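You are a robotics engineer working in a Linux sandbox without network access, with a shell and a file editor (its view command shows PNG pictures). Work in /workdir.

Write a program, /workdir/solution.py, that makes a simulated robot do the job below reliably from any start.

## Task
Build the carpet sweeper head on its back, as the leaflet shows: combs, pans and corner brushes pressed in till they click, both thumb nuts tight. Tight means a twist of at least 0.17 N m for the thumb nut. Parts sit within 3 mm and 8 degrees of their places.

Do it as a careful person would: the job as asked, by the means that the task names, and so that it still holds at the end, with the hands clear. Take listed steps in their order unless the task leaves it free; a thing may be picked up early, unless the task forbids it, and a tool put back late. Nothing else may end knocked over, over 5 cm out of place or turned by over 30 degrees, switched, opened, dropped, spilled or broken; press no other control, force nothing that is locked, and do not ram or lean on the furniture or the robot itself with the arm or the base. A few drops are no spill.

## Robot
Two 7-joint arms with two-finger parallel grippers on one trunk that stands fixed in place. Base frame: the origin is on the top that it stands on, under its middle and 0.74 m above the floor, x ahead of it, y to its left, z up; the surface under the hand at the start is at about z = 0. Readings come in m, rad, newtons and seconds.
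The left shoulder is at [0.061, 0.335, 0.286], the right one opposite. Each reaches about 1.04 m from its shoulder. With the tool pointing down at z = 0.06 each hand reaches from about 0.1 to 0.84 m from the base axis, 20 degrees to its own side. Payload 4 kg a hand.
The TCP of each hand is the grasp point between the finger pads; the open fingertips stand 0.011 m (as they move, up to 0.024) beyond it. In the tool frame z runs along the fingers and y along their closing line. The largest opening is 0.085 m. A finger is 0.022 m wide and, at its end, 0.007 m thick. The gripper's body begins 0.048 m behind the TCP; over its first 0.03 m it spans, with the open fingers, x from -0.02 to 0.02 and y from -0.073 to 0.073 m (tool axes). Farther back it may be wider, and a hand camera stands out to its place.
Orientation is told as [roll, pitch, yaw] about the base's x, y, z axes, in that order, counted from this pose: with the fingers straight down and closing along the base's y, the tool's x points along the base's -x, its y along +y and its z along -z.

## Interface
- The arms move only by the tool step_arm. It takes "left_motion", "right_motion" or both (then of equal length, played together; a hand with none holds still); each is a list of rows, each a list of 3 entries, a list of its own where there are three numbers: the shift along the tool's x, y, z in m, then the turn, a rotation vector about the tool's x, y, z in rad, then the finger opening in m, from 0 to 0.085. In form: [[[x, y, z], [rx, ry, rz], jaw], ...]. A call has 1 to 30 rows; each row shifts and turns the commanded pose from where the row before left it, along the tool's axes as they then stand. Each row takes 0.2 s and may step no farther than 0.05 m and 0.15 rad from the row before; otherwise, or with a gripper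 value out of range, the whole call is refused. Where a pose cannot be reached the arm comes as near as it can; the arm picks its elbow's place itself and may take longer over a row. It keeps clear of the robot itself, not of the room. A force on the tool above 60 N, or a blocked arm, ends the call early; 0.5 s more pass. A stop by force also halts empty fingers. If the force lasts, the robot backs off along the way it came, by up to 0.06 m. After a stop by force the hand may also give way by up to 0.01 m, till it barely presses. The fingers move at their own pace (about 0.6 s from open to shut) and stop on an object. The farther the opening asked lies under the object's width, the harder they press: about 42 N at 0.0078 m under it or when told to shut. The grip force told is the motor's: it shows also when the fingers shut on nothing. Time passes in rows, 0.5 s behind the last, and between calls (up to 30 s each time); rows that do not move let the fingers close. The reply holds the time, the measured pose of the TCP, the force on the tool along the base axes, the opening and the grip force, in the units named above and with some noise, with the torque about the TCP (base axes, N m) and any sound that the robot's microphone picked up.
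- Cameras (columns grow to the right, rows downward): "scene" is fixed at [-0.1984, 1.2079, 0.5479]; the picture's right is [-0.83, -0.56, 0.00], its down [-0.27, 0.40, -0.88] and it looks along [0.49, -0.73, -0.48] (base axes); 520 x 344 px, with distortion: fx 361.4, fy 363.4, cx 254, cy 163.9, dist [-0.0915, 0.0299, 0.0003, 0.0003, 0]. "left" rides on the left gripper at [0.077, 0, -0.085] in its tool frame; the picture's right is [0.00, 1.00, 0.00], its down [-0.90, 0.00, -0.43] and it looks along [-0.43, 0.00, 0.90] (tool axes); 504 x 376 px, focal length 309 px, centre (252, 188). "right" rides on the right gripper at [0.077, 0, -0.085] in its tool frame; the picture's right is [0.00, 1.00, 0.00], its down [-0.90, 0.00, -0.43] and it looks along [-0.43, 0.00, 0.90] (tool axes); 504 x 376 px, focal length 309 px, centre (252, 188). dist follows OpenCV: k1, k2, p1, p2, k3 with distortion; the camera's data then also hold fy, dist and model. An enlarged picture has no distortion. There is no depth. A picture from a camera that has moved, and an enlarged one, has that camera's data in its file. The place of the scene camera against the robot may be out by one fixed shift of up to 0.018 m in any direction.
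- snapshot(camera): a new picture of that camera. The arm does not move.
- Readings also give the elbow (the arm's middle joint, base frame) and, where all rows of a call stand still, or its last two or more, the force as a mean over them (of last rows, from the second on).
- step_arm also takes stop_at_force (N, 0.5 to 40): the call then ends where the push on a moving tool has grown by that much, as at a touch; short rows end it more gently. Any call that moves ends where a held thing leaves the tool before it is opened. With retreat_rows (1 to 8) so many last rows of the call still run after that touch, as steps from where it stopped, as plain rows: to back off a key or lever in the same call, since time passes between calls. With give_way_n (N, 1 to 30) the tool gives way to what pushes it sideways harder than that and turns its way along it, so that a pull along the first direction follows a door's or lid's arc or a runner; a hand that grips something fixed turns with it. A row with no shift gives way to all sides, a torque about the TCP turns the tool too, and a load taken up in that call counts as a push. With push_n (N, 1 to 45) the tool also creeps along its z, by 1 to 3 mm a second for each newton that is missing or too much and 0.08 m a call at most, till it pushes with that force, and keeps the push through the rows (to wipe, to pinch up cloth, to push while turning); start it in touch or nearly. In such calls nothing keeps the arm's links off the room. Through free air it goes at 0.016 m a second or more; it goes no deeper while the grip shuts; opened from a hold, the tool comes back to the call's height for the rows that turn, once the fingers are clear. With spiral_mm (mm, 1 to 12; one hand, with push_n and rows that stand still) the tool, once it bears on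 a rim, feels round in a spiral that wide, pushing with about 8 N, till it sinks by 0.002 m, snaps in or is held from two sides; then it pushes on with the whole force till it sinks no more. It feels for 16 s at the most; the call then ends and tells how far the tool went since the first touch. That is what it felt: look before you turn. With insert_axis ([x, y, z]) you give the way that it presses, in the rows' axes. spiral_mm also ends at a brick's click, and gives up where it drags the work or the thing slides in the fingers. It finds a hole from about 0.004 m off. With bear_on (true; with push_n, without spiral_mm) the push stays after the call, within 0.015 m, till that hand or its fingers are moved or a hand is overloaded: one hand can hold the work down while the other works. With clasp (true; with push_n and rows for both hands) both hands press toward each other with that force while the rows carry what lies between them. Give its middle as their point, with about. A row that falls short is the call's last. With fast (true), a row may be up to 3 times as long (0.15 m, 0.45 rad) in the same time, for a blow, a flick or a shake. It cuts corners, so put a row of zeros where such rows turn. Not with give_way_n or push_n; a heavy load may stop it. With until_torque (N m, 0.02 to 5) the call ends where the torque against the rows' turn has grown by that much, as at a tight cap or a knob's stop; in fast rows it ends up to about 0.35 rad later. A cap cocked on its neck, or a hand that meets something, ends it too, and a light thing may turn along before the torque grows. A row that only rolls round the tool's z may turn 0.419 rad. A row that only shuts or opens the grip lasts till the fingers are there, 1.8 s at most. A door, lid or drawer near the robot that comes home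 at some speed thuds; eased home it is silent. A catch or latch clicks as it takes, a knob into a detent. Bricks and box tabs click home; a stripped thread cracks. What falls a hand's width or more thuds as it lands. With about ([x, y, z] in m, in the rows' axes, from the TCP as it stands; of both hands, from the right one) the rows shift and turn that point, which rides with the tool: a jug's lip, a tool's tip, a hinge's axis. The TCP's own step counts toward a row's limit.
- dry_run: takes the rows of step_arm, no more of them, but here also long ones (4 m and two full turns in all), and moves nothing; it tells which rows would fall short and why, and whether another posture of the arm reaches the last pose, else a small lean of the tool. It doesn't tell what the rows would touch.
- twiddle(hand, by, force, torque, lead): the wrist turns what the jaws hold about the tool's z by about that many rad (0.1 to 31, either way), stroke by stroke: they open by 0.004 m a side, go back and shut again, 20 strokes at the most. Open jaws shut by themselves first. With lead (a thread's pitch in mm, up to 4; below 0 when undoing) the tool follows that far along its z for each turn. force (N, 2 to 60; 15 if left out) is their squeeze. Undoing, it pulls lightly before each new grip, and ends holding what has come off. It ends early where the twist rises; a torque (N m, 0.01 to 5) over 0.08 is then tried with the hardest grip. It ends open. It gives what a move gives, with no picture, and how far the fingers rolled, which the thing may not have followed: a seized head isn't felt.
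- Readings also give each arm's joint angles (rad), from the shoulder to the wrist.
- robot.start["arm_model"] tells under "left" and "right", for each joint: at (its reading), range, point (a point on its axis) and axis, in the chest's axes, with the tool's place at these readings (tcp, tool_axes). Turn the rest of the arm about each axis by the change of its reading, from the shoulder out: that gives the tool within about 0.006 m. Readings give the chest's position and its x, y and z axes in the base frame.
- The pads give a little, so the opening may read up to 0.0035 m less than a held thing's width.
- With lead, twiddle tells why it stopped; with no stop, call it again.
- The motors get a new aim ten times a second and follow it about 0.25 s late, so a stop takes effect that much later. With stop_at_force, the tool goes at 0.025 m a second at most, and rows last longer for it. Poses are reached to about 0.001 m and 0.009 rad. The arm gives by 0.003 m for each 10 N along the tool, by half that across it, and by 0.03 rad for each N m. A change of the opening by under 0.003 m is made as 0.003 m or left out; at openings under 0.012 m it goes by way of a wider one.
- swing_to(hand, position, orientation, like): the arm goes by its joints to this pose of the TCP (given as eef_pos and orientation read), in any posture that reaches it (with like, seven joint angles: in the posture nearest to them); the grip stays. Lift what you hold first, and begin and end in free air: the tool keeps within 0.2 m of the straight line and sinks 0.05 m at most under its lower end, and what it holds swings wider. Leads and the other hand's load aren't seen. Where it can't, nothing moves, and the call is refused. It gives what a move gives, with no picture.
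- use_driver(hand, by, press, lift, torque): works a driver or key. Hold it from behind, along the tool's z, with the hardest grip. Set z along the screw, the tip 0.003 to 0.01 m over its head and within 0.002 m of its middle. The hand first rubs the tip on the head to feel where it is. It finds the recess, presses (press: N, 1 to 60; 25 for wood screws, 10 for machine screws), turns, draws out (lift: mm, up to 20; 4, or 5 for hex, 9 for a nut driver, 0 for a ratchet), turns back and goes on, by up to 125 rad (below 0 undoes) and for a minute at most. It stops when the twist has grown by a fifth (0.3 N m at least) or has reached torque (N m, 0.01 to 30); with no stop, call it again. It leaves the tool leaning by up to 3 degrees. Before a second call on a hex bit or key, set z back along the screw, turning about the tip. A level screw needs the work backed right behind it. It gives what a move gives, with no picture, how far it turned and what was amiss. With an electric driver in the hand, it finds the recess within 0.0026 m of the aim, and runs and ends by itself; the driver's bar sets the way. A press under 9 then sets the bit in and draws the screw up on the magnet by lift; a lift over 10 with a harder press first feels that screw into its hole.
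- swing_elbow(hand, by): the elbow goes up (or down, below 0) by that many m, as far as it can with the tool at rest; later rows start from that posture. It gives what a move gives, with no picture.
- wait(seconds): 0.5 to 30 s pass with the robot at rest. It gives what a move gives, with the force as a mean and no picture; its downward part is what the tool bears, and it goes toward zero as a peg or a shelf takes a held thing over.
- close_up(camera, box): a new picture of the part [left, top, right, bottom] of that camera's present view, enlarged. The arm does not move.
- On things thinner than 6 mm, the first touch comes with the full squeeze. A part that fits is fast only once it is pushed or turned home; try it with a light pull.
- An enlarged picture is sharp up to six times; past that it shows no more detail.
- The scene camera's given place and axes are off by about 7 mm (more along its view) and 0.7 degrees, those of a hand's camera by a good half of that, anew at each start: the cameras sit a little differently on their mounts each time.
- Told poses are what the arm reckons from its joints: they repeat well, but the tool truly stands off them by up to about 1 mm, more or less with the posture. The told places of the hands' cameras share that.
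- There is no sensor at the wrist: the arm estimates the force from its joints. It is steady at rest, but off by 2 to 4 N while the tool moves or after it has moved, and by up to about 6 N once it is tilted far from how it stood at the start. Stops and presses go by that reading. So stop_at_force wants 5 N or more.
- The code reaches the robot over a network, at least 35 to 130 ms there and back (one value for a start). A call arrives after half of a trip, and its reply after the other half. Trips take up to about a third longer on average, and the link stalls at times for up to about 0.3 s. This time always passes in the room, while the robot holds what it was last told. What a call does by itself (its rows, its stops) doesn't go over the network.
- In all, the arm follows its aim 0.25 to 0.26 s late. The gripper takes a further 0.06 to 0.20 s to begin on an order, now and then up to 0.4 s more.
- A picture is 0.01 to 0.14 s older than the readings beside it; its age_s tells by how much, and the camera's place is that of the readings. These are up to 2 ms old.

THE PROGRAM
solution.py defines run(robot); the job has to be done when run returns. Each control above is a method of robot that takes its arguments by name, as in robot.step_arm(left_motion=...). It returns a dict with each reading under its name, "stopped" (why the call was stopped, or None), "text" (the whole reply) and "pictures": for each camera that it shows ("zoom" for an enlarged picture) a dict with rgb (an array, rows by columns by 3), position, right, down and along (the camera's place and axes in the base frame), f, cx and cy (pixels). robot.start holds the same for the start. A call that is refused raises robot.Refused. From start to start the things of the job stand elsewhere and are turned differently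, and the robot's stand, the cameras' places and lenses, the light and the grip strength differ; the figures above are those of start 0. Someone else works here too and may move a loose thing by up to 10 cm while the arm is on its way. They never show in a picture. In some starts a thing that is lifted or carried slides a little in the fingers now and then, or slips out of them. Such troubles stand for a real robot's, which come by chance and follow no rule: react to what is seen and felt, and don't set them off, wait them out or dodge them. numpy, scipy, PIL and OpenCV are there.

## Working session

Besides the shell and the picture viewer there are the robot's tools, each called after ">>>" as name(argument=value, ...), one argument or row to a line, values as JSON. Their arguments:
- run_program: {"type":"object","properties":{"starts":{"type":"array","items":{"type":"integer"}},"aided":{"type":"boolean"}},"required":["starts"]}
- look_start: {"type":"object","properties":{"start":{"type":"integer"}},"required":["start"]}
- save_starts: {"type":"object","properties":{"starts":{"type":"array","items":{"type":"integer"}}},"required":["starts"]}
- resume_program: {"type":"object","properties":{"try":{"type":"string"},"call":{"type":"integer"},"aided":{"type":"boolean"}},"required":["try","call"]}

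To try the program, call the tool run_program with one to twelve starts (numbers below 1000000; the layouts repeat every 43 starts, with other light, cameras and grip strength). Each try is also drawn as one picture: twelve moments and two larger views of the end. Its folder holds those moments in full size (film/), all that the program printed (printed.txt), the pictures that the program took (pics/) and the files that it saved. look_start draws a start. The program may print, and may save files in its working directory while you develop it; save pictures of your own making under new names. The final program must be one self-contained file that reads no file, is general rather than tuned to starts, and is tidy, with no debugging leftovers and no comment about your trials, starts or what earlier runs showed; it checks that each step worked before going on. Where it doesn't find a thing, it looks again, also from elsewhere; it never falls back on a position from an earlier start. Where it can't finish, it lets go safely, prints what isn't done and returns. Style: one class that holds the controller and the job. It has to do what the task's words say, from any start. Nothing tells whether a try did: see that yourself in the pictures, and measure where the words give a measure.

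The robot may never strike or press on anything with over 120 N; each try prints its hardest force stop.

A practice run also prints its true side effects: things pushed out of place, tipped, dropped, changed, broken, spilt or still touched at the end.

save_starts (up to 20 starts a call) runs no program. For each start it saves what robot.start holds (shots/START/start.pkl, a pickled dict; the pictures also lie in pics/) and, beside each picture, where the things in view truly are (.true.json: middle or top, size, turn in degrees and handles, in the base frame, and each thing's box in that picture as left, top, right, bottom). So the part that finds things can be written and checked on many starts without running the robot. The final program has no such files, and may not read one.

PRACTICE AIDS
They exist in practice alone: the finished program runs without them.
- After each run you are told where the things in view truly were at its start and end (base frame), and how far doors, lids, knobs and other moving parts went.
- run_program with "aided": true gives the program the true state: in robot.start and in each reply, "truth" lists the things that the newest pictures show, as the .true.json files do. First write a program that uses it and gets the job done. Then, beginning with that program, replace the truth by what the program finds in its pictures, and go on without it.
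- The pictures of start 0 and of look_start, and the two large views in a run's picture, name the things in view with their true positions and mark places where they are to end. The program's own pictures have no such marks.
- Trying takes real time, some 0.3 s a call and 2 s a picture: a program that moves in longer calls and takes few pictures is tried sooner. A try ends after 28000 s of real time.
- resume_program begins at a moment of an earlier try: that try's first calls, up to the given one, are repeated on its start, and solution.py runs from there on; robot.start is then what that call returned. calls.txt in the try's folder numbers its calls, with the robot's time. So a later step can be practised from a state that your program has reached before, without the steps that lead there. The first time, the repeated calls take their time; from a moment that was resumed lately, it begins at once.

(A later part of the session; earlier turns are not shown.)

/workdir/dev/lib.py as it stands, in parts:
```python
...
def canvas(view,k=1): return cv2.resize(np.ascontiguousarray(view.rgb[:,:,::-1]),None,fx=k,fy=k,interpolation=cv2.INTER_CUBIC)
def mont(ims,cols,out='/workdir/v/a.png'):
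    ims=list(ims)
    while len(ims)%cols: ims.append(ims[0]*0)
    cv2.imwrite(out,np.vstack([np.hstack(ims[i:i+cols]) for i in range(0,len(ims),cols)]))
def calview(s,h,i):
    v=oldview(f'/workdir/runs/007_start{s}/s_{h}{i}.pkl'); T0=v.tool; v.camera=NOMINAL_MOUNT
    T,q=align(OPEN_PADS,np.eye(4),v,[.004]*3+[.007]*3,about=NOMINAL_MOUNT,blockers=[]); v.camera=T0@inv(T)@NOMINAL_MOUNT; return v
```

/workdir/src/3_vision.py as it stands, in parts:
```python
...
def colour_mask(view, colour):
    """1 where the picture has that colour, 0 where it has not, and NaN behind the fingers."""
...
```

```bash
cd /workdir; cat src/1_geom.py src/2_models.py
```

```text
"""Build a carpet sweeper head with two arms, in the order of its leaflet.

Every thing is modelled by boxes and cylinders. It is found by its colour and measured by
fitting the model's edges to a hand camera's picture. A held part and its seat are measured
in the same picture, so that the errors of camera and arm drop out. Lengths are in metres,
those of the models in millimetres; a pose is a 4 x 4 matrix.
"""
from functools import lru_cache
from types import SimpleNamespace as Record

import cv2
import numpy as np
from numpy.linalg import inv, norm
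from scipy.spatial.transform import Rotation

MM = 0.001
PI = np.pi
BOTH = (-1, 1)
HANDS = ("left", "right")
OTHER = {"left": "right", "right": "left"}
SIDE = {"left": 1, "right": -1}


# ---------------------------------------------------------------- poses

def pose(position=(0, 0, 0), turn=(0, 0, 0)):
    result = np.eye(4)
    result[:3, :3] = cv2.Rodrigues(np.array(turn, float))[0]
    result[:3, 3] = position
    return result


def shift(x=0.0, y=0.0, z=0.0):
    return pose((x, y, z))


def spin(x=0.0, y=0.0, z=0.0):
    return pose(turn=(x, y, z))


def apply(frame, points):
    return np.asarray(points) @ frame[:3, :3].T + frame[:3, 3]


def turn_of(frame):
    return Rotation.from_matrix(frame[:3, :3]).as_rotvec()


def wrap(angle):
    return (angle + PI) % (2 * PI) - PI


def gap(a, b):
    """Distance between two poses as seen from above."""
    return norm(a[:2, 3] - b[:2, 3])


DOWN = spin(x=PI)
READING_ZERO = spin(y=PI)
NOMINAL_MOUNT = shift(0.0768, 0, -0.0846) @ spin(y=-0.445) @ spin(z=PI / 2)


# ---------------------------------------------------------------- solids

def box(x0, x1, y0, y1, z0, z1, round_about=-1):
    return [min(x0, x1), min(y0, y1), min(z0, z1), max(x0, x1), max(y0, y1), max(z0, z1), round_about]


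def post(x, y, radius, z0, z1):
    return box(x - radius, x + radius, y - radius, y + radius, z0, z1, 2)


def axle(radius, x0, x1):
    return box(x0, x1, -radius, radius, -radius, radius, 0)


def solid(blocks):
    """The union of boxes and cylinders."""
    blocks = np.array(blocks, float)
    low, high, axis = blocks[:, :3] * MM, blocks[:, 3:6] * MM, blocks[:, 6].astype(int)
    return Record(middle=(low + high) / 2, half=(high - low) / 2, axis=axis, low=low.min(0), high=high.max(0),
                  radial=(axis[:, None] >= 0) & (np.arange(3) != axis[:, None]),
                  radius=norm(np.maximum(-low.min(0), high.max(0))))


def distance(shape, points):
    """Signed distance from each point to the solid."""
    offset = np.abs(points[:, None] - shape.middle)
    beyond = offset - shape.half
    is_round = shape.axis >= 0
    if is_round.any():
        radial = shape.radial[is_round]
        rim = norm(offset[:, is_round] * radial, axis=2) - (shape.half[is_round] * radial).max(1)
        end = (beyond[:, is_round] * ~radial).sum(2)
        beyond[:, is_round] = np.stack([rim, end, np.full_like(rim, -1)], 2)
    return (norm(np.maximum(beyond, 0), axis=2) + np.minimum(beyond.max(2), 0)).min(1)


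def crosses(shape, points, eye, grow=-0.05 * MM, behind=False):
    """Whether the solid lies between each point and the eye (or, with behind, anywhere on that line)."""
    half = shape.half + grow
    start = (points[:, None] - shape.middle) / half
    way = (eye - points)[:, None] / half + 1e-9
    a = (way * way * shape.radial).sum(2) + 1e-12
    b = (start * way * shape.radial).sum(2)
    square = b * b - a * ((start * start * shape.radial).sum(2) - 1)
    root = np.sqrt(np.maximum(square, 0))
    enter = np.maximum((-start / way - 1 / np.abs(way)).max(2), (-b - root) / a)
    leave = np.minimum((-start / way + 1 / np.abs(way)).min(2), (-b + root) / a)
    return ((square > 0) & (leave > enter) & (behind | (leave > 0))).any(1)


def spaced(length, step):
    """Evenly spread values within -1..1, about a step apart on that length."""
    count = max(1, round(length / step))
    return (2 * np.arange(count) + 1) / count - 1


def modelled(blocks, step, holes=(), tinted=None):
    """A solid with samples of its convex edges, and of the inside of its first (tinted) blocks."""
    shape, unit, rows = solid(blocks), np.eye(3), []
    shape.step = step * MM
    for middle, half, axis in zip(shape.middle, shape.half, shape.axis):
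        for k in range(3) if axis < 0 else [axis]:
            along, a, b = unit[k], unit[(k + 1) % 3], unit[(k + 2) % 3]
            if axis < 0:
                rows += [(middle + half * (t * along + i * a + j * b), along, a, b)
                         for t in spaced(2 * half[k], shape.step) for i in BOTH for j in BOTH]
                continue
            for angle in PI * spaced(max(2 * PI * half @ a, 10 * shape.step), shape.step):
                out = np.cos(angle) * a + np.sin(angle) * b
                rows += [(middle + half * (out + i * along), np.cross(along, out), out, along) for i in BOTH]
    points, tangents, a, b = np.array(rows).transpose(1, 0, 2)
    filled = sum(distance(shape, points + 0.15 * MM * (i * a + j * b)) < 0 for i in BOTH for j in BOTH)
    shape.points, shape.tangents = points[filled == 1], tangents[filled == 1]
    for radius, z in holes:
        angle = PI * spaced(24, 1)
        out = np.c_[np.cos(angle), np.sin(angle), 0 * angle]
        shape.points = np.r_[shape.points, (radius * out + [0, 0, z]) * MM]
        shape.tangents = np.r_[shape.tangents, np.cross([0, 0, 1], out)]
    cloud = np.random.default_rng(0).uniform(shape.low, shape.high, (3000, 3))
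    shape.filling = cloud[distance(solid(blocks[:tinted]), cloud) < -0.6 * MM][:80]
    return shape


def edges_seen(shape, eye):
    """Points and tangents of the edges and cylinder flanks that show from the eye."""
    points, tangents = [shape.points], [shape.tangents]
    for middle, half, axis, radial in zip(shape.middle, shape.half, shape.axis, shape.radial):
        towards, radius = (eye - middle) * radial, (half * radial).max()
        if axis < 0 or norm(towards) < 1.2 * radius:
            continue
        along, cosine = np.eye(3)[axis], radius / norm(towards)
        line = middle + cosine ** 2 * towards + np.outer(spaced(2 * half[axis], shape.step), half * along)
        aside = cosine * np.sqrt(1 - cosine ** 2) * np.cross(along, towards)
        points += [line + aside, line - aside]
        tangents += [np.tile(along, (2 * len(line), 1))]
    points, tangents = np.vstack(points), np.vstack(tangents)
    shown = ~crosses(shape, points, eye)
    return points[shown], tangents[shown]


def skin(shape, step):
    """Points on the surface of a solid, for clearance checks."""
    found = []
    for middle, half, radial in zip(shape.middle, shape.half, shape.radial):
        grid = np.stack(np.meshgrid(*[np.linspace(-1, 1, 2 + int(2 * h / step)) for h in half]), -1).reshape(-1, 3)
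        grid = grid[np.abs(grid).max(1) == 1]
        grid /= np.where(radial, np.maximum(1, norm(grid * radial, axis=1))[:, None], 1)
        found.append(middle + half * grid)
    return np.vstack(found)


# ---------------------------------------------------------------- the kit

def housing_shape():
    blocks = [box(-118, 118, -98, 98, 0, 4)]
    for s in BOTH:
        blocks += [box(-118, 118, s * 94.85, s * 98, 0, 43.9), box(s * 114.8, s * 118, -98, 98, 0, 43.9),
                   box(-88, 88, s * 37.5, s * 39.5, 1, 8.8), box(-88, 88, s * 54.5, s * 56.5, 1, 8.8),
                   box(s * 86, s * 90.5, -96, 96, 1, 37), box(s * 109.85, s * 116, -96, 96, 1, 37),
                   post(s * 100.2, 0, 7, 1, 44), post(s * 100.2, 0, 3, 1, 59.5),
                   box(-114, 114, s * 97, s * 100.7, 17, 26.2),
                   box(s * 86, s * 90.5, -18.6, 18.6, 1, 44), box(s * 109.85, s * 116, -48.1, 48.1, 1, 44)]
        for t in BOTH:
            blocks += [box(s * 86, s * 90.5, t * 26.4, t * 48.1, 1, 44), box(s * 86, s * 90.5, t * 55.9, t * 96, 1, 44),
                       box(s * 109.85, s * 116, t * 55.9, t * 96, 1, 44), box(s * 116, s * 130, t * 69, t * 91, 0, 40),
                       post(s * 135, t * 80, 14.85, 0, 44), post(s * 135, t * 80, 2.3, 1, 53.3)]
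    return modelled(blocks, 3)


def rack_shape():
    blocks = [box(-95, 95, -25, 25, 0, 4.5)]
    for x in RACK_SLOTS:
        for s in BOTH:
            blocks += [box(x + s * 10.1, x + s * 15.2, y0, y1, 1, top)
                       for y0, y1, top in ((-12, 12, 27), (-12, -4, 34), (4, 12, 34))]
    return modelled(blocks, 3, tinted=1)


def cradle_shape():
    blocks = [box(-92, 92, -54.6, 54.6, 0, 4.5)]
    for s in BOTH:
        blocks += [box(s * 86, s * 92, y0, y1, 1, top)
                   for y0, y1, top in ((-54.6, 54.6, 25), (-54.6, -40, 32), (-32, 32, 32), (40, 54.6, 32))]
    return modelled(blocks, 3)


RACK_SLOTS = (-78, -26, 26, 78)
SHAPES = {
    "housing": housing_shape(),
    "rack": rack_shape(),
    "cradle": cradle_shape(),
    "comb": modelled([box(-84.9, 84.9, -6.95, 6.95, 0.2, 3.8), box(-70, 70, -1.5, 1.5, 1, 37.7)], 2),
    "pan": modelled([box(-85.4, 85.4, -18.4, 18.4, 0.5, 2), box(-3, 3, -15.3, 15.3, 1, 39.8)]
                    + [box(-85.4, 85.4, s * 16.5, s * 18.4, 0.5, 32) for s in BOTH]
                    + [box(s * 83.5, s * 85.4, -18.4, 18.4, 0.5, 32) for s in BOTH], 2.5),
    "wheel": modelled([axle(23.2, -4.5, 4.5), axle(21.7, -6, 6), axle(16.5, -6.25, 6.25), axle(4.5, -9, 9),
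                       axle(3, -13.2, 13.2)], 1.5, tinted=2),
    "roller": modelled([axle(20.5, -64.5, -16.4), axle(20.5, 16.4, 64.5), axle(8.6, -78.2, 78.2),
                        axle(4.9, -85.1, 85.1), axle(3, -89.2, 89.2)], 2, tinted=2),
    "guard": modelled([box(-14.45, 14.45, -27.4, 27.4, 0.2, 7.8)]
                      + [box(s * 9.75, s * 14.45, -82.85, 82.85, 0.2, 7.8) for s in BOTH]
                      + [box(-14.45, 14.45, s * 76.7, s * 82.85, 0.2, 7.8) for s in BOTH], 2,
                      holes=((3.55, 7.9), (3.55, 0.1))),
    "nut": modelled([post(0, 0, 12.15, 0, 10.5)], 1, holes=((3.2, 10.5), (3.2, 0))),
    "brush": modelled([post(0, 0, 13.9, 0.3, 9.8), post(0, 0, 12.5, 1, 11)], 1),
}
BULKS = dict(SHAPES, brush=solid([post(0, 0, 13.9, 0, 19)]),
             leaflet=solid([box(-97 + 9.3 * k, 97, -210, 210, 0, 13.3 * (k + 1)) for k in range(20)]),
             trunk=solid([post(0, 0, 50, 0, 60), box(-100, 75, -45, 45, 0, 150), box(-160, 0, -30, 30, 0, 900)]))


def fingertip(opening):
    """How far the fingertips stand beyond the TCP; they move on an arc."""
    return np.sqrt(0.0575 ** 2 - (opening / 2 - 0.0057) ** 2) - 0.0332


@lru_cache(maxsize=None)
def gripper(opening_mm):
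    """The hand at that opening: what hides things from its camera, and its surface in three degrees of detail."""
    y, tip = opening_mm / 2, fingertip(opening_mm * MM) / MM
    fingers, links = [], []
    for s in BOTH:
        fingers += [box(-11, 11, s * y, s * (y + 7.5), tip - 37.5, tip),
                    box(-7, 7, s * (y + 7), s * (y + 12), tip - 37.5, tip - 6)]
        links += [box(-14, 14, s * y, s * (y + 18), tip - 52, tip - 36),
                  box(-20, 20, s * y, s * (y + 32), tip - 62, tip - 43),
                  box(-20, 20, 0, s * (y / 2 + 52), -100, tip - 60)]
    body = [post(0, 0, 47, -330, -85), box(35, 104, -16, 16, -118, -76), box(-62, -35, -18, 18, -110, -66),
            box(30, 88, -46, 46, -165, -125)]
    return Record(shape=solid(fingers + links), fingers=skin(solid(fingers), 0.005),
                  links=skin(solid(links), 0.014), body=skin(solid(body), 0.03))


OPEN_PADS = modelled([block for s in BOTH for block in (
    box(-10.95, 11, s * 42.85, s * 49.55, -26.8, 7.8), box(0, 11.2, s * 44.27, s * 49.55, -25.8, 6.8),
    box(-8.5, 8.5, s * 42.85, s * 49.55, 0, 10.8))], 1.2)
```

```bash
cd /workdir; cat src/3_vision.py; cat dev/lib.py; cat dev/base.py
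```

```text
# ---------------------------------------------------------------- pictures

def make_view(picture, tool, mount, opening):
    image = cv2.GaussianBlur(picture["rgb"].astype(np.float32), (0, 0), 0.7)
    return Record(image=image, tool=tool, camera=tool @ mount, f=picture["f"], masks={},
                  centre=np.array([picture["cx"], picture["cy"]]) - 0.5,
                  hand=(gripper(round(opening / MM)).shape, tool))


def project(view, points):
    local = (points - view.camera[:3, 3]) @ view.camera[:3, :3]
    return local[..., :2] / np.maximum(local[..., 2:], 0.01) * view.f + view.centre


def rays(view, pixels):
    flat = (pixels - view.centre) / view.f
    return np.c_[flat, np.ones(len(flat))] @ view.camera[:3, :3].T


def on_level(view, pixels, z):
    """Where the pixels' rays meet the level z."""
    way, eye = rays(view, pixels), view.camera[:3, 3]
    return eye + way * ((z - eye[2]) / np.minimum(way[:, 2:], -0.05))


def in_frame(view, pixels, border=3):
    return ((pixels > border) & (pixels < np.array(view.image.shape[1::-1]) - 1 - border)).all(-1)


def sample(image, pixels, outside=None):
    border = cv2.BORDER_REPLICATE if outside is None else cv2.BORDER_CONSTANT
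    return cv2.remap(image, np.clip(pixels, -9, 9999).astype(np.float32), None, cv2.INTER_LINEAR,
                     borderMode=border, borderValue=outside or 0)


def covered(view, points, blockers, grow=1.2 * MM):
    """Whether each point is hidden by one of the (shape, pose) pairs."""
    hidden = np.zeros(len(points), bool)
    for shape, frame in blockers:
        back = inv(frame)
        hidden |= crosses(shape, apply(back, points), apply(back, view.camera[:3, 3]), grow)
    return hidden


def colour_mask(view, colour):
    """1 where the picture has that colour, 0 where it has not, and NaN behind the fingers."""
    if not view.masks:
        image = view.image
        light = image.max(2)
        plain = (light - image.min(2) < 0.3 * light) & (light > 0.7 * np.percentile(light, 70))
        grey = np.median(image[plain], axis=0) if plain.sum() > 500 else np.full(3, 140.0)
        hue, strength, value = cv2.split(cv2.cvtColor((image / grey).astype(np.float32), cv2.COLOR_RGB2HSV))
        vivid = strength * value > 0.05
        width = int(0.045 * view.f / view.camera[2, 3]) | 1
        around = cv2.morphologyEx(cv2.blur(value, (3, 3)), cv2.MORPH_CLOSE, np.ones((width, width), np.uint8))
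        rows, columns = light.shape
        grid = np.mgrid[2:rows:4, 2:columns:4][::-1].transpose(1, 2, 0)
        fingers = covered(view, view.camera[:3, 3] + rays(view, grid.reshape(-1, 2)), [view.hand])
        view.masks = {
            "fingers": cv2.resize(fingers.reshape(grid.shape[:2]).astype(np.float32), (columns, rows)) > 0.2,
            "red": vivid & ((hue < 14) | (hue > 340)) & (strength > 0.38),
            "yellow": vivid & (hue > 37) & (hue < 68) & (strength > np.clip(1.5 - value, 0.16, 0.55)),
            "wood": vivid & (hue > 15) & (hue < 43) & (strength > 0.27),
            "brown": (hue > 8) & (hue < 42) & (strength > 0.25) & (value < 0.75),
            "green": vivid & (hue > 85) & (hue < 170) & (strength > 0.2),
            "blue": vivid & (hue > 195) & (hue < 235) & (strength > 0.38),
            "dark": (value < 0.62 * around) & (strength * value < 0.13),
            "grey": strength < 0.22}
    return np.where(view.masks["fingers"], np.nan, view.masks[colour]).astype(np.float32)


def search(score, spread, count=1000, rounds=4):
    """Random search around zero that narrows down on the best trials; score(trials, fineness)."""
    random = np.random.default_rng(1)
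    best = np.zeros((1, len(spread)))
    for k in range(rounds):
        noise = random.normal(size=(count, len(spread))) * spread * (0.6 * 0.45 ** k if k else 1.2)
        trials = np.r_[best, best[random.integers(len(best), size=count)] + noise]
        scores = score(trials, 0.5 ** k)
        best = trials[np.argsort(-scores)[:max(3, 24 >> k)]]
    return best[0], scores.max()


def edge_model(shape, frame, view, about, blockers, outline):
    """The model's visible edge points in the picture: pixels, normals, their change with the pose, px per m."""
    eye = apply(inv(frame), view.camera[:3, 3])
    points, tangents = edges_seen(shape, eye)
    world = apply(frame, points)
    keep = in_frame(view, project(view, world))
    keep[keep] = ~covered(view, world[keep], blockers)
    points, tangents, world = points[keep], tangents[keep], world[keep]
    across = np.cross(tangents, points - eye)
    across /= norm(across, axis=1, keepdims=True) + 1e-12
    if outline:
        ahead, back = (crosses(shape, points + s * 0.7 * MM * across, eye, behind=True) for s in (1, -1))
        world, across = world[ahead != back], (across * np.where(ahead, -1, 1)[:, None])[ahead != back]
    across = across @ frame[:3, :3].T
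    normals = (across @ view.camera[:3, :3])[:, :2]
    length = norm(normals, axis=1, keepdims=True) + 1e-9
    scale = view.f / ((world - view.camera[:3, 3]) @ view.camera[:3, 2:3]) / length
    local = across @ about[:3, :3]
    slopes = np.c_[local, np.cross(apply(inv(about), world), local)] * scale
    return project(view, world), normals / length, slopes, scale[:, 0]


def edge_profiles(image, pixels, normals, offsets):
    """Contrast across each edge point at these offsets; in a mask, the fall from inside to outside."""
    step = offsets[1] - offsets[0]
    line = np.r_[offsets[0] - step, offsets, offsets[-1] + step]
    spots = pixels[:, None] + line[:, None] * normals[:, None]
    along = (normals[:, ::-1] * [1, -1])[:, None]
    values = sum(sample(image, spots + k * along) for k in (-1.7, 0, 1.7)) / 3
    fall = values[:, :-2] - values[:, 2:]
    return norm(fall, axis=2) if image.ndim == 3 else 60 * np.maximum(np.nan_to_num(fall), 0)


def align(shape, frame, view, spread, about=None, blockers=None, mask=None):
    """Fit a model's edges to a picture, or its outline to a mask.

    spread is the doubt about the pose: three shifts and three turns in the frame about.
    Gives the fitted pose and the share of the model's edge points that lie on an edge.
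    """
    about = pose(frame[:3, 3]) if about is None else about
    blockers = [view.hand] if blockers is None else blockers
    image = view.image if mask is None else cv2.GaussianBlur(mask, (3, 3), 0.8)
    spread, change, share = np.array(spread, float), np.zeros(6), 0.0

    def moved():
        return about @ pose(change[:3], change[3:]) @ inv(about) @ frame

    for doubt in (1.0, 0.25, 0.0):
        pixels, normals, slopes, scale = edge_model(shape, moved(), view, about, blockers, mask is not None)
        if len(pixels) < 15:
            return frame, 0.0
        wander = norm(slopes * spread * doubt, axis=1)
        if np.percentile(wander, 90) > 1:
            some = slice(None, None, 1 + len(pixels) // 500)
            change += best_overlay(image, pixels[some], normals[some], slopes[some], spread, doubt, change)
        if doubt < 1:
            change, share = snap_to_edges(image, pixels, normals, slopes, scale, spread, change)
    return moved(), share


def best_overlay(image, pixels, normals, slopes, spread, doubt, change):
    """The change of pose that lays the most edge points on contrast."""
    wander = np.percentile(norm(slopes * spread * doubt, axis=1), 90)
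    step = max(1.0, wander / 20)
    count = int(3 * wander / step) + 4
    contrast = edge_profiles(image, pixels, normals, step * np.arange(-count, count + 1))
    contrast = (contrast / (contrast + 25)).astype(np.float32)
    starts = np.arange(len(pixels)) * (2 * count + 1)

    def score(trials, fineness):
        width = int(0.3 * wander * fineness / step) | 1
        table = cv2.blur(cv2.dilate(contrast, np.ones((1, width), np.uint8)), (width, 1))
        table[:, [0, -1]] = 0
        index = np.clip(trials @ slopes.T / step + count + 0.5, 0, 2 * count).astype(int)
        return table.ravel()[index + starts].mean(1) - 0.003 * (((change + trials) / spread) ** 2).sum(1)

    return search(score, spread * doubt)[0]


def snap_to_edges(image, pixels, normals, slopes, scale, spread, start):
    """Robust least squares on the nearest strong edges."""
    offsets, rows = np.arange(-7, 7.1, 0.5), np.arange(len(pixels))
    contrast = edge_profiles(image, pixels, normals, offsets)
    left, middle, right = contrast[:, :-2], contrast[:, 1:-1], contrast[:, 2:]
    peaks = np.sqrt(middle) * ((middle >= left) & (middle >= right) & (middle > 3))
    places = offsets[1:-1] + 0.25 * (right - left) / np.maximum(2 * middle - left - right, 1e-3)
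    tolerance = np.maximum(0.7, 0.3 * MM * scale)
    change = start.copy()
    for slack in (3, 2, 1.5, 1, 1, 1):
        expected = slopes @ (change - start)
        pick = (peaks * np.exp(-((offsets[1:-1] - expected[:, None]) / (2 * slack * tolerance[:, None])) ** 2)).argmax(1)
        strength = peaks[rows, pick] ** 2
        miss = np.where(strength > 0, places[rows, pick] - expected, 0)
        weight = strength / (strength + 10) / (1 + (miss / (slack * tolerance)) ** 2) / tolerance ** 2
        weight *= min(1, 150 / len(pixels))
        change += np.linalg.solve((slopes.T * weight) @ slopes + np.diag(spread ** -2),
                                  slopes.T @ (weight * miss) - change / spread ** 2)
    return change, np.mean((strength > 5) & (np.abs(miss) < 1.5 * tolerance))


import glob,pickle,time,sys,os
for _f in sorted(glob.glob('/workdir/src/[0-9]*.py')): exec(compile(open(_f).read(),_f,'exec')) if _f[13]<'5' else None
np.set_printoptions(precision=2,suppress=True,linewidth=200)
def oldview(f,mount=NOMINAL_MOUNT):
    p,tr=pickle.load(open(f,'rb')); T=np.eye(4); T[:3,3],T[:3,:3]=p['tool']
    v=make_view(p,T,mount,0.085); v.truth=tr; v.rgb=p['rgb']; return v
def draw(im,view,shape,T,col=(0,255,255),k=1,blockers=None):
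    px=edge_model(shape,T,view,T,[view.hand] if blockers is None else blockers,False)[0]
    for q in np.round((px+.5)*k-.5).astype(int): im[q[1],q[0]]=col
def canvas(view,k=1): return cv2.resize(np.ascontiguousarray(view.rgb[:,:,::-1]),None,fx=k,fy=k,interpolation=cv2.INTER_CUBIC)
def mont(ims,cols,out='/workdir/v/a.png'):
    ims=list(ims)
    while len(ims)%cols: ims.append(ims[0]*0)
    cv2.imwrite(out,np.vstack([np.hstack(ims[i:i+cols]) for i in range(0,len(ims),cols)]))
def calview(s,h,i):
    v=oldview(f'/workdir/runs/007_start{s}/s_{h}{i}.pkl'); T0=v.tool; v.camera=NOMINAL_MOUNT
    T,q=align(OPEN_PADS,np.eye(4),v,[.004]*3+[.007]*3,about=NOMINAL_MOUNT,blockers=[]); v.camera=T0@inv(T)@NOMINAL_MOUNT; return v
import numpy as np, cv2, pickle
from scipy.spatial.transform import Rotation as Rot
R0 = np.diag([-1.0, 1.0, -1.0])
def rpy2R(o): return Rot.from_euler('xyz', o).as_matrix() @ R0
def R2rpy(R): return Rot.from_matrix(R @ R0.T).as_euler('xyz')
def down(yaw, pitch=0.0):
    return Rot.from_euler('z', yaw).as_matrix() @ Rot.from_euler('y', pitch).as_matrix() @ R0
class B:
    def __init__(s, robot):
        s.r = robot; s.st = robot.start; s.jaw = {h: min(0.085, s.st[h+'_opening']) for h in ('left','right')}; s.n=0
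    def pose(s, h): return np.array(s.st[h+'_eef_pos']), rpy2R(s.st[h+'_orientation'])
    def move(s, h, p, R=None, jaw=None, step=0.045, **kw):
        p0, Rc = s.pose(h); R = Rc if R is None else R; p = np.array(p, float)
        if jaw is not None: s.jaw[h] = jaw
        rv = Rot.from_matrix(Rc.T @ R).as_rotvec()
        n = max(1, int(np.ceil(max(np.linalg.norm(p-p0)/step, np.linalg.norm(rv)/0.14))))
        rows = []; dR = Rot.from_rotvec(rv/n).as_matrix()
        for i in range(n):
            rows.append([list(Rc.T @ (p-p0)/n), list(rv/n), s.jaw[h]]); Rc = Rc @ dR
        for i in range(0, n, 30):
            s.st = s.r.step_arm(**{h+'_motion': rows[i:i+30]}, **kw)
        q, Rq = s.pose(h)
        print('move', h, np.round(p,4), 'err', np.round(q-p,4), round(np.linalg.norm(Rot.from_matrix(Rq.T@R).as_rotvec()),4), s.st['stopped'], list(s.st['pictures']), s.st['time'])
        return s.st
    def snap(s, cam, name):
        r = s.r.snapshot(camera=cam); p = r['pictures'][cam]
        pickle.dump((p, r.get('truth')), open(name+'.pkl','wb')); cv2.imwrite(name+'.png', p['rgb'][:,:,::-1]); return p
    def zoom(s, cam, box, name):
        r = s.r.close_up(camera=cam, box=box); p = r['pictures']['zoom']
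        print(name, p['rgb'].shape, {k:v for k,v in p.items() if k!='rgb'}, r.get('time'))
        pickle.dump((p, r.get('truth')), open(name+'.pkl','wb')); cv2.imwrite(name+'.png', p['rgb'][:,:,::-1]); return p
BASE={'left':np.array([0.06,0.33]),'right':np.array([0.06,-0.33])}
def wrap(a): return (a+np.pi)%(2*np.pi)-np.pi
def Rz(a): return Rot.from_euler('z',a).as_matrix()
def Ry(a): return Rot.from_euler('y',a).as_matrix()
def Rx(a): return Rot.from_euler('x',a).as_matrix()
DN=np.diag([1.,-1,-1])
CAMP=np.array([0.077,0,-0.085]); CAMA=0.444
def look(target,dist,psi,off=0.0):
    # off: angle of the view from straight down; the camera is on side psi
    R=Rz(psi)@DN@Ry(CAMA-off)
    al=R@np.array([-np.sin(CAMA),0,np.cos(CAMA)])
    return np.array(target)-dist*al-R@CAMP,R
def polar(h,p,R):
    w=p-0.31*R[:,2]; d=w[:2]-BASE[h]; az=np.arctan2(d[1],d[0])
    q=Rot.from_matrix(Rz(-az)@R@DN).as_quat()
    tw=wrap(2*np.arctan2(q[2],q[3]))
    sw=Rot.from_matrix(Rz(-az)@R@DN@Rz(-tw)).as_rotvec()
    return np.array([np.hypot(*d),az,w[2],sw[0],sw[1],tw])
def unpolar(h,v):
    R=Rz(v[1])@Rot.from_rotvec([v[3],v[4],0]).as_matrix()@Rz(v[5])@DN
    w=np.r_[BASE[h]+v[0]*np.array([np.cos(v[1]),np.sin(v[1])]),v[2]]
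    return w+0.31*R[:,2],R
def go(s,h,p,R,jaw=None):
    if jaw is not None: s.jaw[h]=jaw
    p0,Rc=s.pose(h); a=polar(h,p0,Rc); b=polar(h,np.array(p),R)
    n=1
    while True:
        P=[unpolar(h,a+(b-a)*i/n) for i in range(n+1)]
        rows=[[list(P[i][1].T@(P[i+1][0]-P[i][0])),list(Rot.from_matrix(P[i][1].T@P[i+1][1]).as_rotvec()),s.jaw[h]] for i in range(n)]
        if max(np.linalg.norm(r[0]) for r in rows)<0.048 and max(np.linalg.norm(r[1]) for r in rows)<0.145: break
        n+=1
    for i in range(0,n,30): s.st=s.r.step_arm(**{h+'_motion':rows[i:i+30]})
    q,Rq=s.pose(h)
    print('go',h,np.round(b,2),'err',np.round(q-p,4),round(np.linalg.norm(Rot.from_matrix(Rq.T@R).as_rotvec()),4),s.st['stopped'],s.st[h+'_joint angles'],s.st['time'])
B.go=go
def like(h,p,R):
    v=polar(h,np.array(p),R); L1,L2=0.4208,0.3143; dz=v[2]-0.286; d=np.hypot(v[0],dz)
    q4=np.arccos(np.clip((d*d-L1*L1-L2*L2)/(2*L1*L2),-1,1)); q2=np.arctan2(v[0],dz)-np.arctan2(L2*np.sin(q4),L1+L2*np.cos(q4))
    sg=1 if h=='right' else -1
    return [sg*v[1],q2,0,q4,0,np.pi-q2-q4+v[4],sg*v[5]]
def swing(s,h,p,R):
    s.st=s.r.swing_to(hand=h,position=list(p),orientation=list(R2rpy(R)),like=like(h,p,R))
    print('swing',h,np.round(like(h,p,R),2),s.st[h+'_joint angles'],s.st['time'],s.st['stopped'])
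B.swing=swing
def zat(s,h,k,name,c=(252,188)):
    w,hh=252/k,188/k
    r=s.r.close_up(camera=h,box=[c[0]-w,c[1]-hh,c[0]+w,c[1]+hh]); p=r['pictures']['zoom']; p['tool']=s.pose(h)
    pickle.dump((p,r.get('truth')),open(name+'.pkl','wb')); cv2.imwrite(name+'.png',p['rgb'][:,:,::-1])
B.zat=zat
```

```bash
cd /workdir; cat solution.py | tail -50; ls runs/007_start24 runs/007_start24/pics | head -80; cat shots/0/pics/000_scene.true.json | head -60; ls shots/0 shots/0/pics start0 start0/*
```

```text
    if jaw is not None: s.jaw[h]=jaw
    p0,Rc=s.pose(h); a=polar(h,p0,Rc); b=polar(h,np.array(p),R)
    n=1
    while True:
        P=[unpolar(h,a+(b-a)*i/n) for i in range(n+1)]
        rows=[[list(P[i][1].T@(P[i+1][0]-P[i][0])),list(Rot.from_matrix(P[i][1].T@P[i+1][1]).as_rotvec()),s.jaw[h]] for i in range(n)]
        if max(np.linalg.norm(r[0]) for r in rows)<0.048 and max(np.linalg.norm(r[1]) for r in rows)<0.145: break
        n+=1
    for i in range(0,n,30): s.st=s.r.step_arm(**{h+'_motion':rows[i:i+30]})
    q,Rq=s.pose(h)
    print('go',h,np.round(b,2),'err',np.round(q-p,4),round(np.linalg.norm(Rot.from_matrix(Rq.T@R).as_rotvec()),4),s.st['stopped'],s.st[h+'_joint angles'],s.st['time'])
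B.go=go
def like(h,p,R):
    v=polar(h,np.array(p),R); L1,L2=0.4208,0.3143; dz=v[2]-0.286; d=np.hypot(v[0],dz)
    q4=np.arccos(np.clip((d*d-L1*L1-L2*L2)/(2*L1*L2),-1,1)); q2=np.arctan2(v[0],dz)-np.arctan2(L2*np.sin(q4),L1+L2*np.cos(q4))
    sg=1 if h=='right' else -1
    return [sg*v[1],q2,0,q4,0,np.pi-q2-q4+v[4],sg*v[5]]
def swing(s,h,p,R):
    s.st=s.r.swing_to(hand=h,position=list(p),orientation=list(R2rpy(R)),like=like(h,p,R))
    print('swing',h,np.round(like(h,p,R),2),s.st[h+'_joint angles'],s.st['time'],s.st['stopped'])
B.swing=swing
def zat(s,h,k,name,c=(252,188)):
    w,hh=252/k,188/k
    r=s.r.close_up(camera=h,box=[c[0]-w,c[1]-hh,c[0]+w,c[1]+hh]); p=r['pictures']['zoom']; p['tool']=s.pose(h)
    pickle.dump((p,r.get('truth')),open(name+'.pkl','wb')); cv2.imwrite(name+'.png',p['rgb'][:,:,::-1])
B.zat=zat
import io,contextlib
def run(robot):
  with contextlib.redirect_stdout(open('log.txt','w')):
    b = B(robot)
    H=[t for t in robot.start['truth'] if 'housing' in t['name']][0]['centre']
    def snap(h,name):
        r=robot.snapshot(camera=h); p=r['pictures'][h]; p['tool']=b.pose(h); p['opening']=b.st[h+'_opening']
        pickle.dump((p,r.get('truth')),open(name+'.pkl','wb')); cv2.imwrite(name+'.png',p['rgb'][:,:,::-1])
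    def spot(h,az):
        return look(np.r_[BASE[h]+0.43*np.array([np.cos(az),np.sin(az)]),0],0.53,az,0)
    for h in ['left','right']:
        p,R=b.pose(h); b.move(h,[p[0]-0.03,p[1],0.38])
    for h,sg in [('right',-1),('left',1)]:
        b.swing(h,*spot(h,sg*1.25))
    for h,sg in [('right',-1),('left',1)]:
        for i,az in enumerate([1.25,0.42,-0.42,-1.25]):
            b.go(h,*spot(h,sg*az)); snap(h,f's_{h}{i}')
        if abs(H[1])<0.11:
            b.zat(h,2.5,f'f_{h}0',(110,295)); b.zat(h,2.5,f'f_{h}1',(394,295))
            az=np.arctan2(H[1]-BASE[h][1],H[0]-0.06)
            for i,(tw,off) in enumerate([(-2.2,0.444),(-1.1,0.444),(0,0.444),(0,0),(0,0.8),(1.1,0.444),(2.2,0.444)]):
                b.go(h,*look(H,0.33,az+tw,off)); snap(h,f'c_{h}{i}')
            b.go(h,*spot(h,-sg*1.25))
        b.go(h,*spot(h,sg*1.25))
runs/007_start24:
c_left0.pkl
c_left0.png
c_left1.pkl
c_left1.png
c_left2.pkl
c_left2.png
c_left3.pkl
c_left3.png
c_left4.pkl
c_left4.png
c_left5.pkl
c_left5.png
c_left6.pkl
c_left6.png
c_right0.pkl
c_right0.png
c_right1.pkl
c_right1.png
c_right2.pkl
c_right2.png
c_right3.pkl
c_right3.png
c_right4.pkl
c_right4.png
c_right5.pkl
c_right5.png
c_right6.pkl
c_right6.png
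calls.txt
f_left0.pkl
f_left0.png
f_left1.pkl
f_left1.png
f_right0.pkl
f_right0.png
f_right1.pkl
f_right1.png
film.png
log.txt
printed.txt
s_left0.pkl
s_left0.png
s_left1.pkl
s_left1.png
s_left2.pkl
s_left2.png
s_left3.pkl
s_left3.png
s_right0.pkl
s_right0.png
s_right1.pkl
s_right1.png
s_right2.pkl
s_right2.png
s_right3.pkl
s_right3.png
solution.py
{"time_s": 0.0, "things": [{"name": "sweeper housing", "centre": [0.207, 0.581, 0.03], "size": [0.3, 0.202, 0.06], "yaw": -177.0, "tilt": 0, "foot_top_z": [0.0, 0.061], "box": [196, 163, 335, 249]}, {"name": "brush roller", "centre": [0.189, 0.816, 0.028], "size": [0.179, 0.042, 0.042], "yaw": -65.0, "tilt": 11, "foot_top_z": [0.003, 0.052], "box": [190, 228, 227, 292]}, {"name": "wheel guard", "centre": [0.443, 0.157, 0.004], "size": [0.029, 0.166, 0.008], "yaw": 112.0, "tilt": 0, "foot_top_z": [0.0, 0.008], "box": [251, 126, 297, 134]}, {"name": "brush roller", "centre": [0.254, 0.846, 0.028], "size": [0.179, 0.042, 0.042], "yaw": -65.0, "tilt": 11, "foot_top_z": [0.003, 0.052], "box": [153, 224, 195, 286]}, {"name": "wheel guard", "centre": [0.37, 0.324, 0.004], "size": [0.029, 0.166, 0.008], "yaw": 5.0, "tilt": 0, "foot_top_z": [0.0, 0.008], "box": [250, 140, 282, 165]}, {"name": "sweeper wheel", "centre": [0.218, 0.421, 0.03], "size": [0.027, 0.046, 0.046], "yaw": -105.0, "tilt": 11, "foot_top_z": [0.003, 0.057], "box": [286, 161, 300, 178]}, {"name": "sweeper wheel", "centre": [0.205, 0.371, 0.03], "size": [0.027, 0.046, 0.046], "yaw": -105.0, "tilt": 11, "foot_top_z": [0.003, 0.057], "box": [298, 156, 312, 172]}, {"name": "sweeper wheel", "centre": [0.191, 0.321, 0.03], "size": [0.027, 0.046, 0.046], "yaw": -105.0, "tilt": 11, "foot_top_z": [0.003, 0.057], "box": [311, 151, 324, 167]}, {"name": "sweeper wheel", "centre":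 [0.176, 0.271, 0.03], "size": [0.027, 0.046, 0.046], "yaw": -105.0, "tilt": 11, "foot_top_z": [0.003, 0.057], "box": [322, 146, 336, 161]}, {"name": "brush comb", "centre": [0.417, 0.662, 0.005], "size": [0.17, 0.014, 0.038], "yaw": 94.0, "tilt": 99, "foot_top_z": [-0.005, 0.015], "box": [160, 179, 207, 216]}, {"name": "dust pan", "centre": [0.37, 0.86, 0.02], "size": [0.171, 0.037, 0.04], "yaw": -87.0, "tilt": 0, "foot_top_z": [0.0, 0.04], "box": [96, 211, 167, 271]}, {"name": "thumb nut", "centre": [0.41, 0.011, 0.005], "size": [0.025, 0.025, 0.01], "yaw": -70.0, "tilt": 0, "foot_top_z": [0.0, 0.011], "box": [297, 117, 304, 121]}, {"name": "brush comb", "centre": [0.467, 0.421, 0.019], "size": [0.17, 0.014, 0.038], "yaw": -111.0, "tilt": 0, "foot_top_z": [0.0, 0.038], "box": [200, 141, 248, 165]}, {"name": "dust pan", "centre": [0.55, 0.826, 0.02], "size": [0.171, 0.037, 0.04], "yaw": 162.0, "tilt": 0, "foot_top_z": [0.0, 0.04], "box": [82, 184, 119, 229]}, {"name": "corner brush", "centre": [0.293, 0.246, 0.01], "size": [0.028, 0.028, 0.019], "yaw": -56.0, "tilt": 0, "foot_top_z": [0.0, 0.019], "box": [295, 143, 304, 151]}, {"name": "corner brush", "centre": [0.28, 0.352, 0.01], "size": [0.028, 0.028, 0.019], "yaw": -96.0, "tilt": 0, "foot_top_z": [0.0, 0.019], "box": [282, 156, 290, 166]}]}shots/0:
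pics
start.pkl

shots/0/pics:
000_left.json
000_left.png
000_left.true.json
000_right.json
000_right.png
000_right.true.json
000_scene.json
000_scene.png
000_scene.true.json

start0:
pics

start0/pics:
000_left.json
000_left.png
000_right.json
000_right.png
000_scene.json
000_scene.pngls: cannot access 'runs/007_start24/pics': No such file or directory
```

View /workdir/start0/pics/000_scene.png

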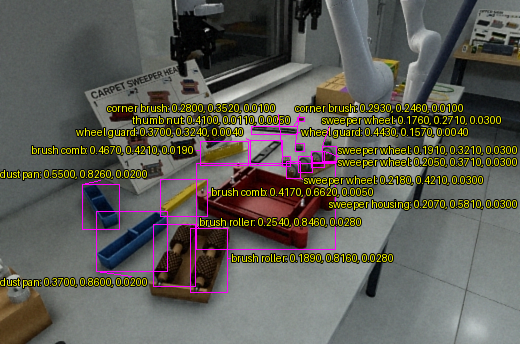

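```bash
cd /workdir; cat dev/mont.py; python3 dev/mont.py v/a.png 4 1 0 runs/007_start24/s_left{0,1,2,3}.png runs/007_start24/s_right{3,2,1,0}.png; python3 dev/mont.py v/b.png 4 1 0 runs/007_start7/s_left{0,1,2,3}.png runs/007_start7/s_right{3,2,1,0}.png; ls runs/005_start1
```

```text
import sys,cv2,numpy as np
# usage: mont.py out cols scale rot files...
out=sys.argv[1];cols=int(sys.argv[2]);sc=float(sys.argv[3]);rot=int(sys.argv[4])
ims=[cv2.imread(f) for f in sys.argv[5:]]
ims=[cv2.resize(i,None,fx=sc,fy=sc,interpolation=cv2.INTER_CUBIC if sc>1 else cv2.INTER_AREA) for i in ims]
if rot: ims=[i[::-1,::-1] for i in ims]
h=max(i.shape[0] for i in ims);w=max(i.shape[1] for i in ims)
rows=(len(ims)+cols-1)//cols
M=np.zeros((rows*h,cols*w,3),np.uint8)
for k,i in enumerate(ims):
    M[k//cols*h:k//cols*h+i.shape[0],k%cols*w:k%cols*w+i.shape[1]]=i
    cv2.putText(M,'/'.join(sys.argv[5+k].split('/')[-3:])[-40:],(k%cols*w+2,k//cols*h+10),0,0.35,(0,255,255),1)
cv2.imwrite(out,M)
H0.pkl
H0.png
H1.pkl
H1.png
H2.pkl
H2.png
H3.pkl
H3.png
H4.pkl
H4.png
Hz0.pkl
Hz0.png
Hz1.pkl
Hz1.png
Hz2.pkl
Hz2.png
Hz3.pkl
Hz3.png
calls.txt
comb0.pkl
comb0.png
comb1.pkl
comb1.png
comb2.pkl
comb2.png
corner0.pkl
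corner0.png
corner1.pkl
corner1.png
film.png
guard0.pkl
guard0.png
guard1.pkl
guard1.png
nut0.pkl
nut0.png
nut1.pkl
nut1.png
pan0.pkl
pan0.png
pan1.pkl
pan1.png
pan2.pkl
pan2.png
printed.txt
roller0.pkl
roller0.png
roller1.pkl
roller1.png
roller2.pkl
roller2.png
solution.py
wheel0.pkl
wheel0.png
wheel1.pkl
wheel1.png
wheel2.pkl
wheel2.png
```

View /workdir/v/a.png

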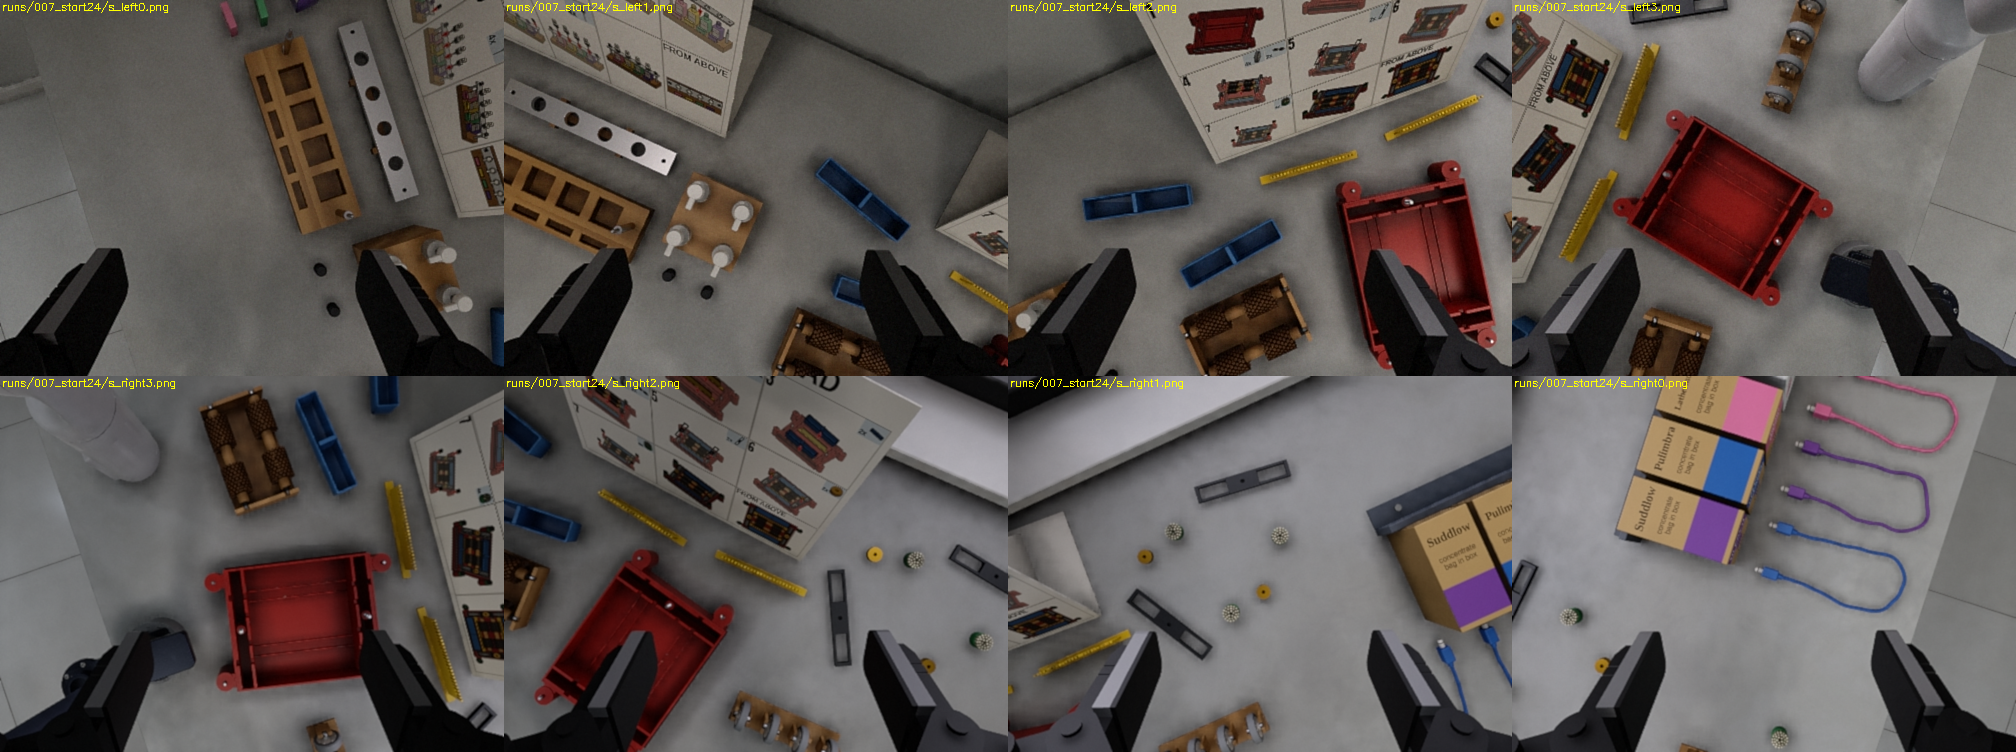

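```bash
cd /workdir; python3 dev/mont.py v/a.png 4 0.9 0 runs/005_start1/{comb0,comb1,corner0,corner1,guard1,nut1,pan1,roller1,wheel0,wheel1,H1,Hz1}.png
```

```text
(no output)
```

View /workdir/v/a.png

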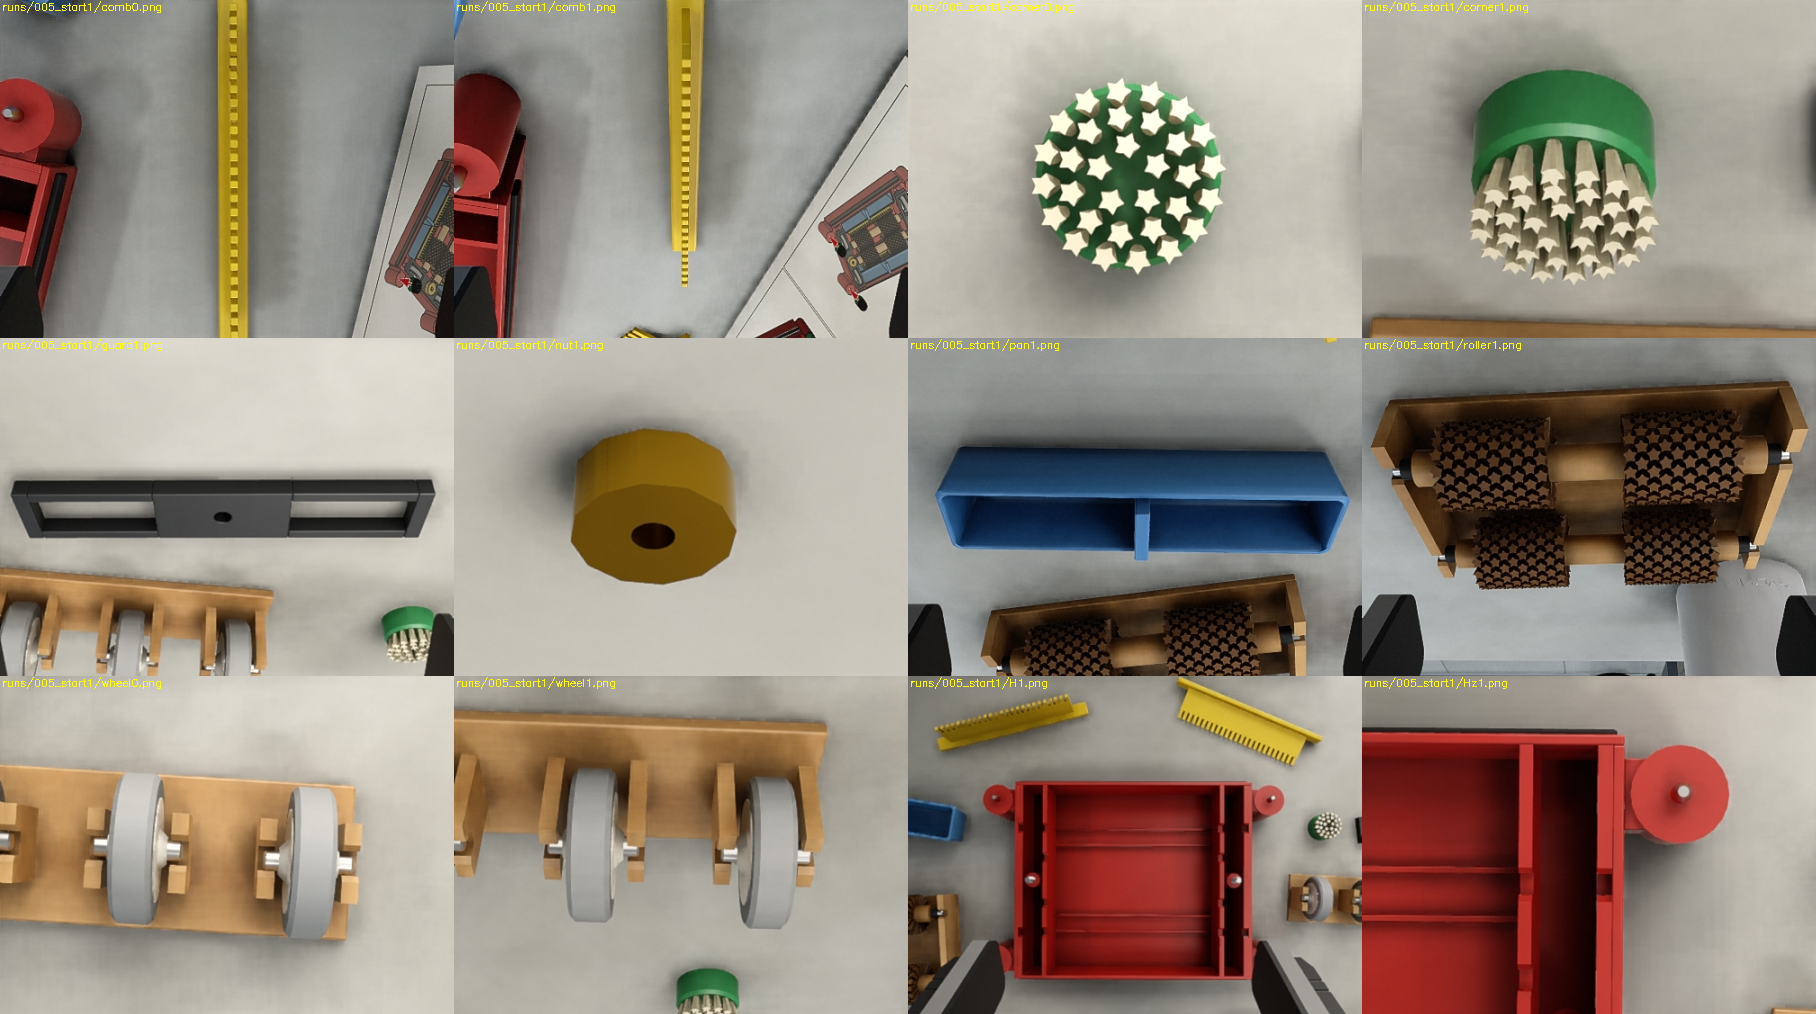

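```bash
cd /workdir; cat > dev/t_mask.py <<'E'
exec(open('/workdir/dev/lib.py').read())
COL={'red':(0,0,255),'yellow':(0,255,255),'wood':(0,128,255),'green':(0,255,0),'blue':(255,0,0),'dark':(255,0,255)}
def maskim(v):
    im=(canvas(v)*0.6).astype(np.uint8)
    for c,col in COL.items(): im[colour_mask(v,c)==1]=col
    return im
if __name__=='__main__':
    ims=[]
    for s in sys.argv[1:]:
        for h,i in [('left',1),('left',2),('left',3),('right',1)]:
            ims.append(maskim(calview(s,h,i)))
    mont(ims,4)
E
python3 dev/t_mask.py 24 7 3
```

```text
(no output)
```

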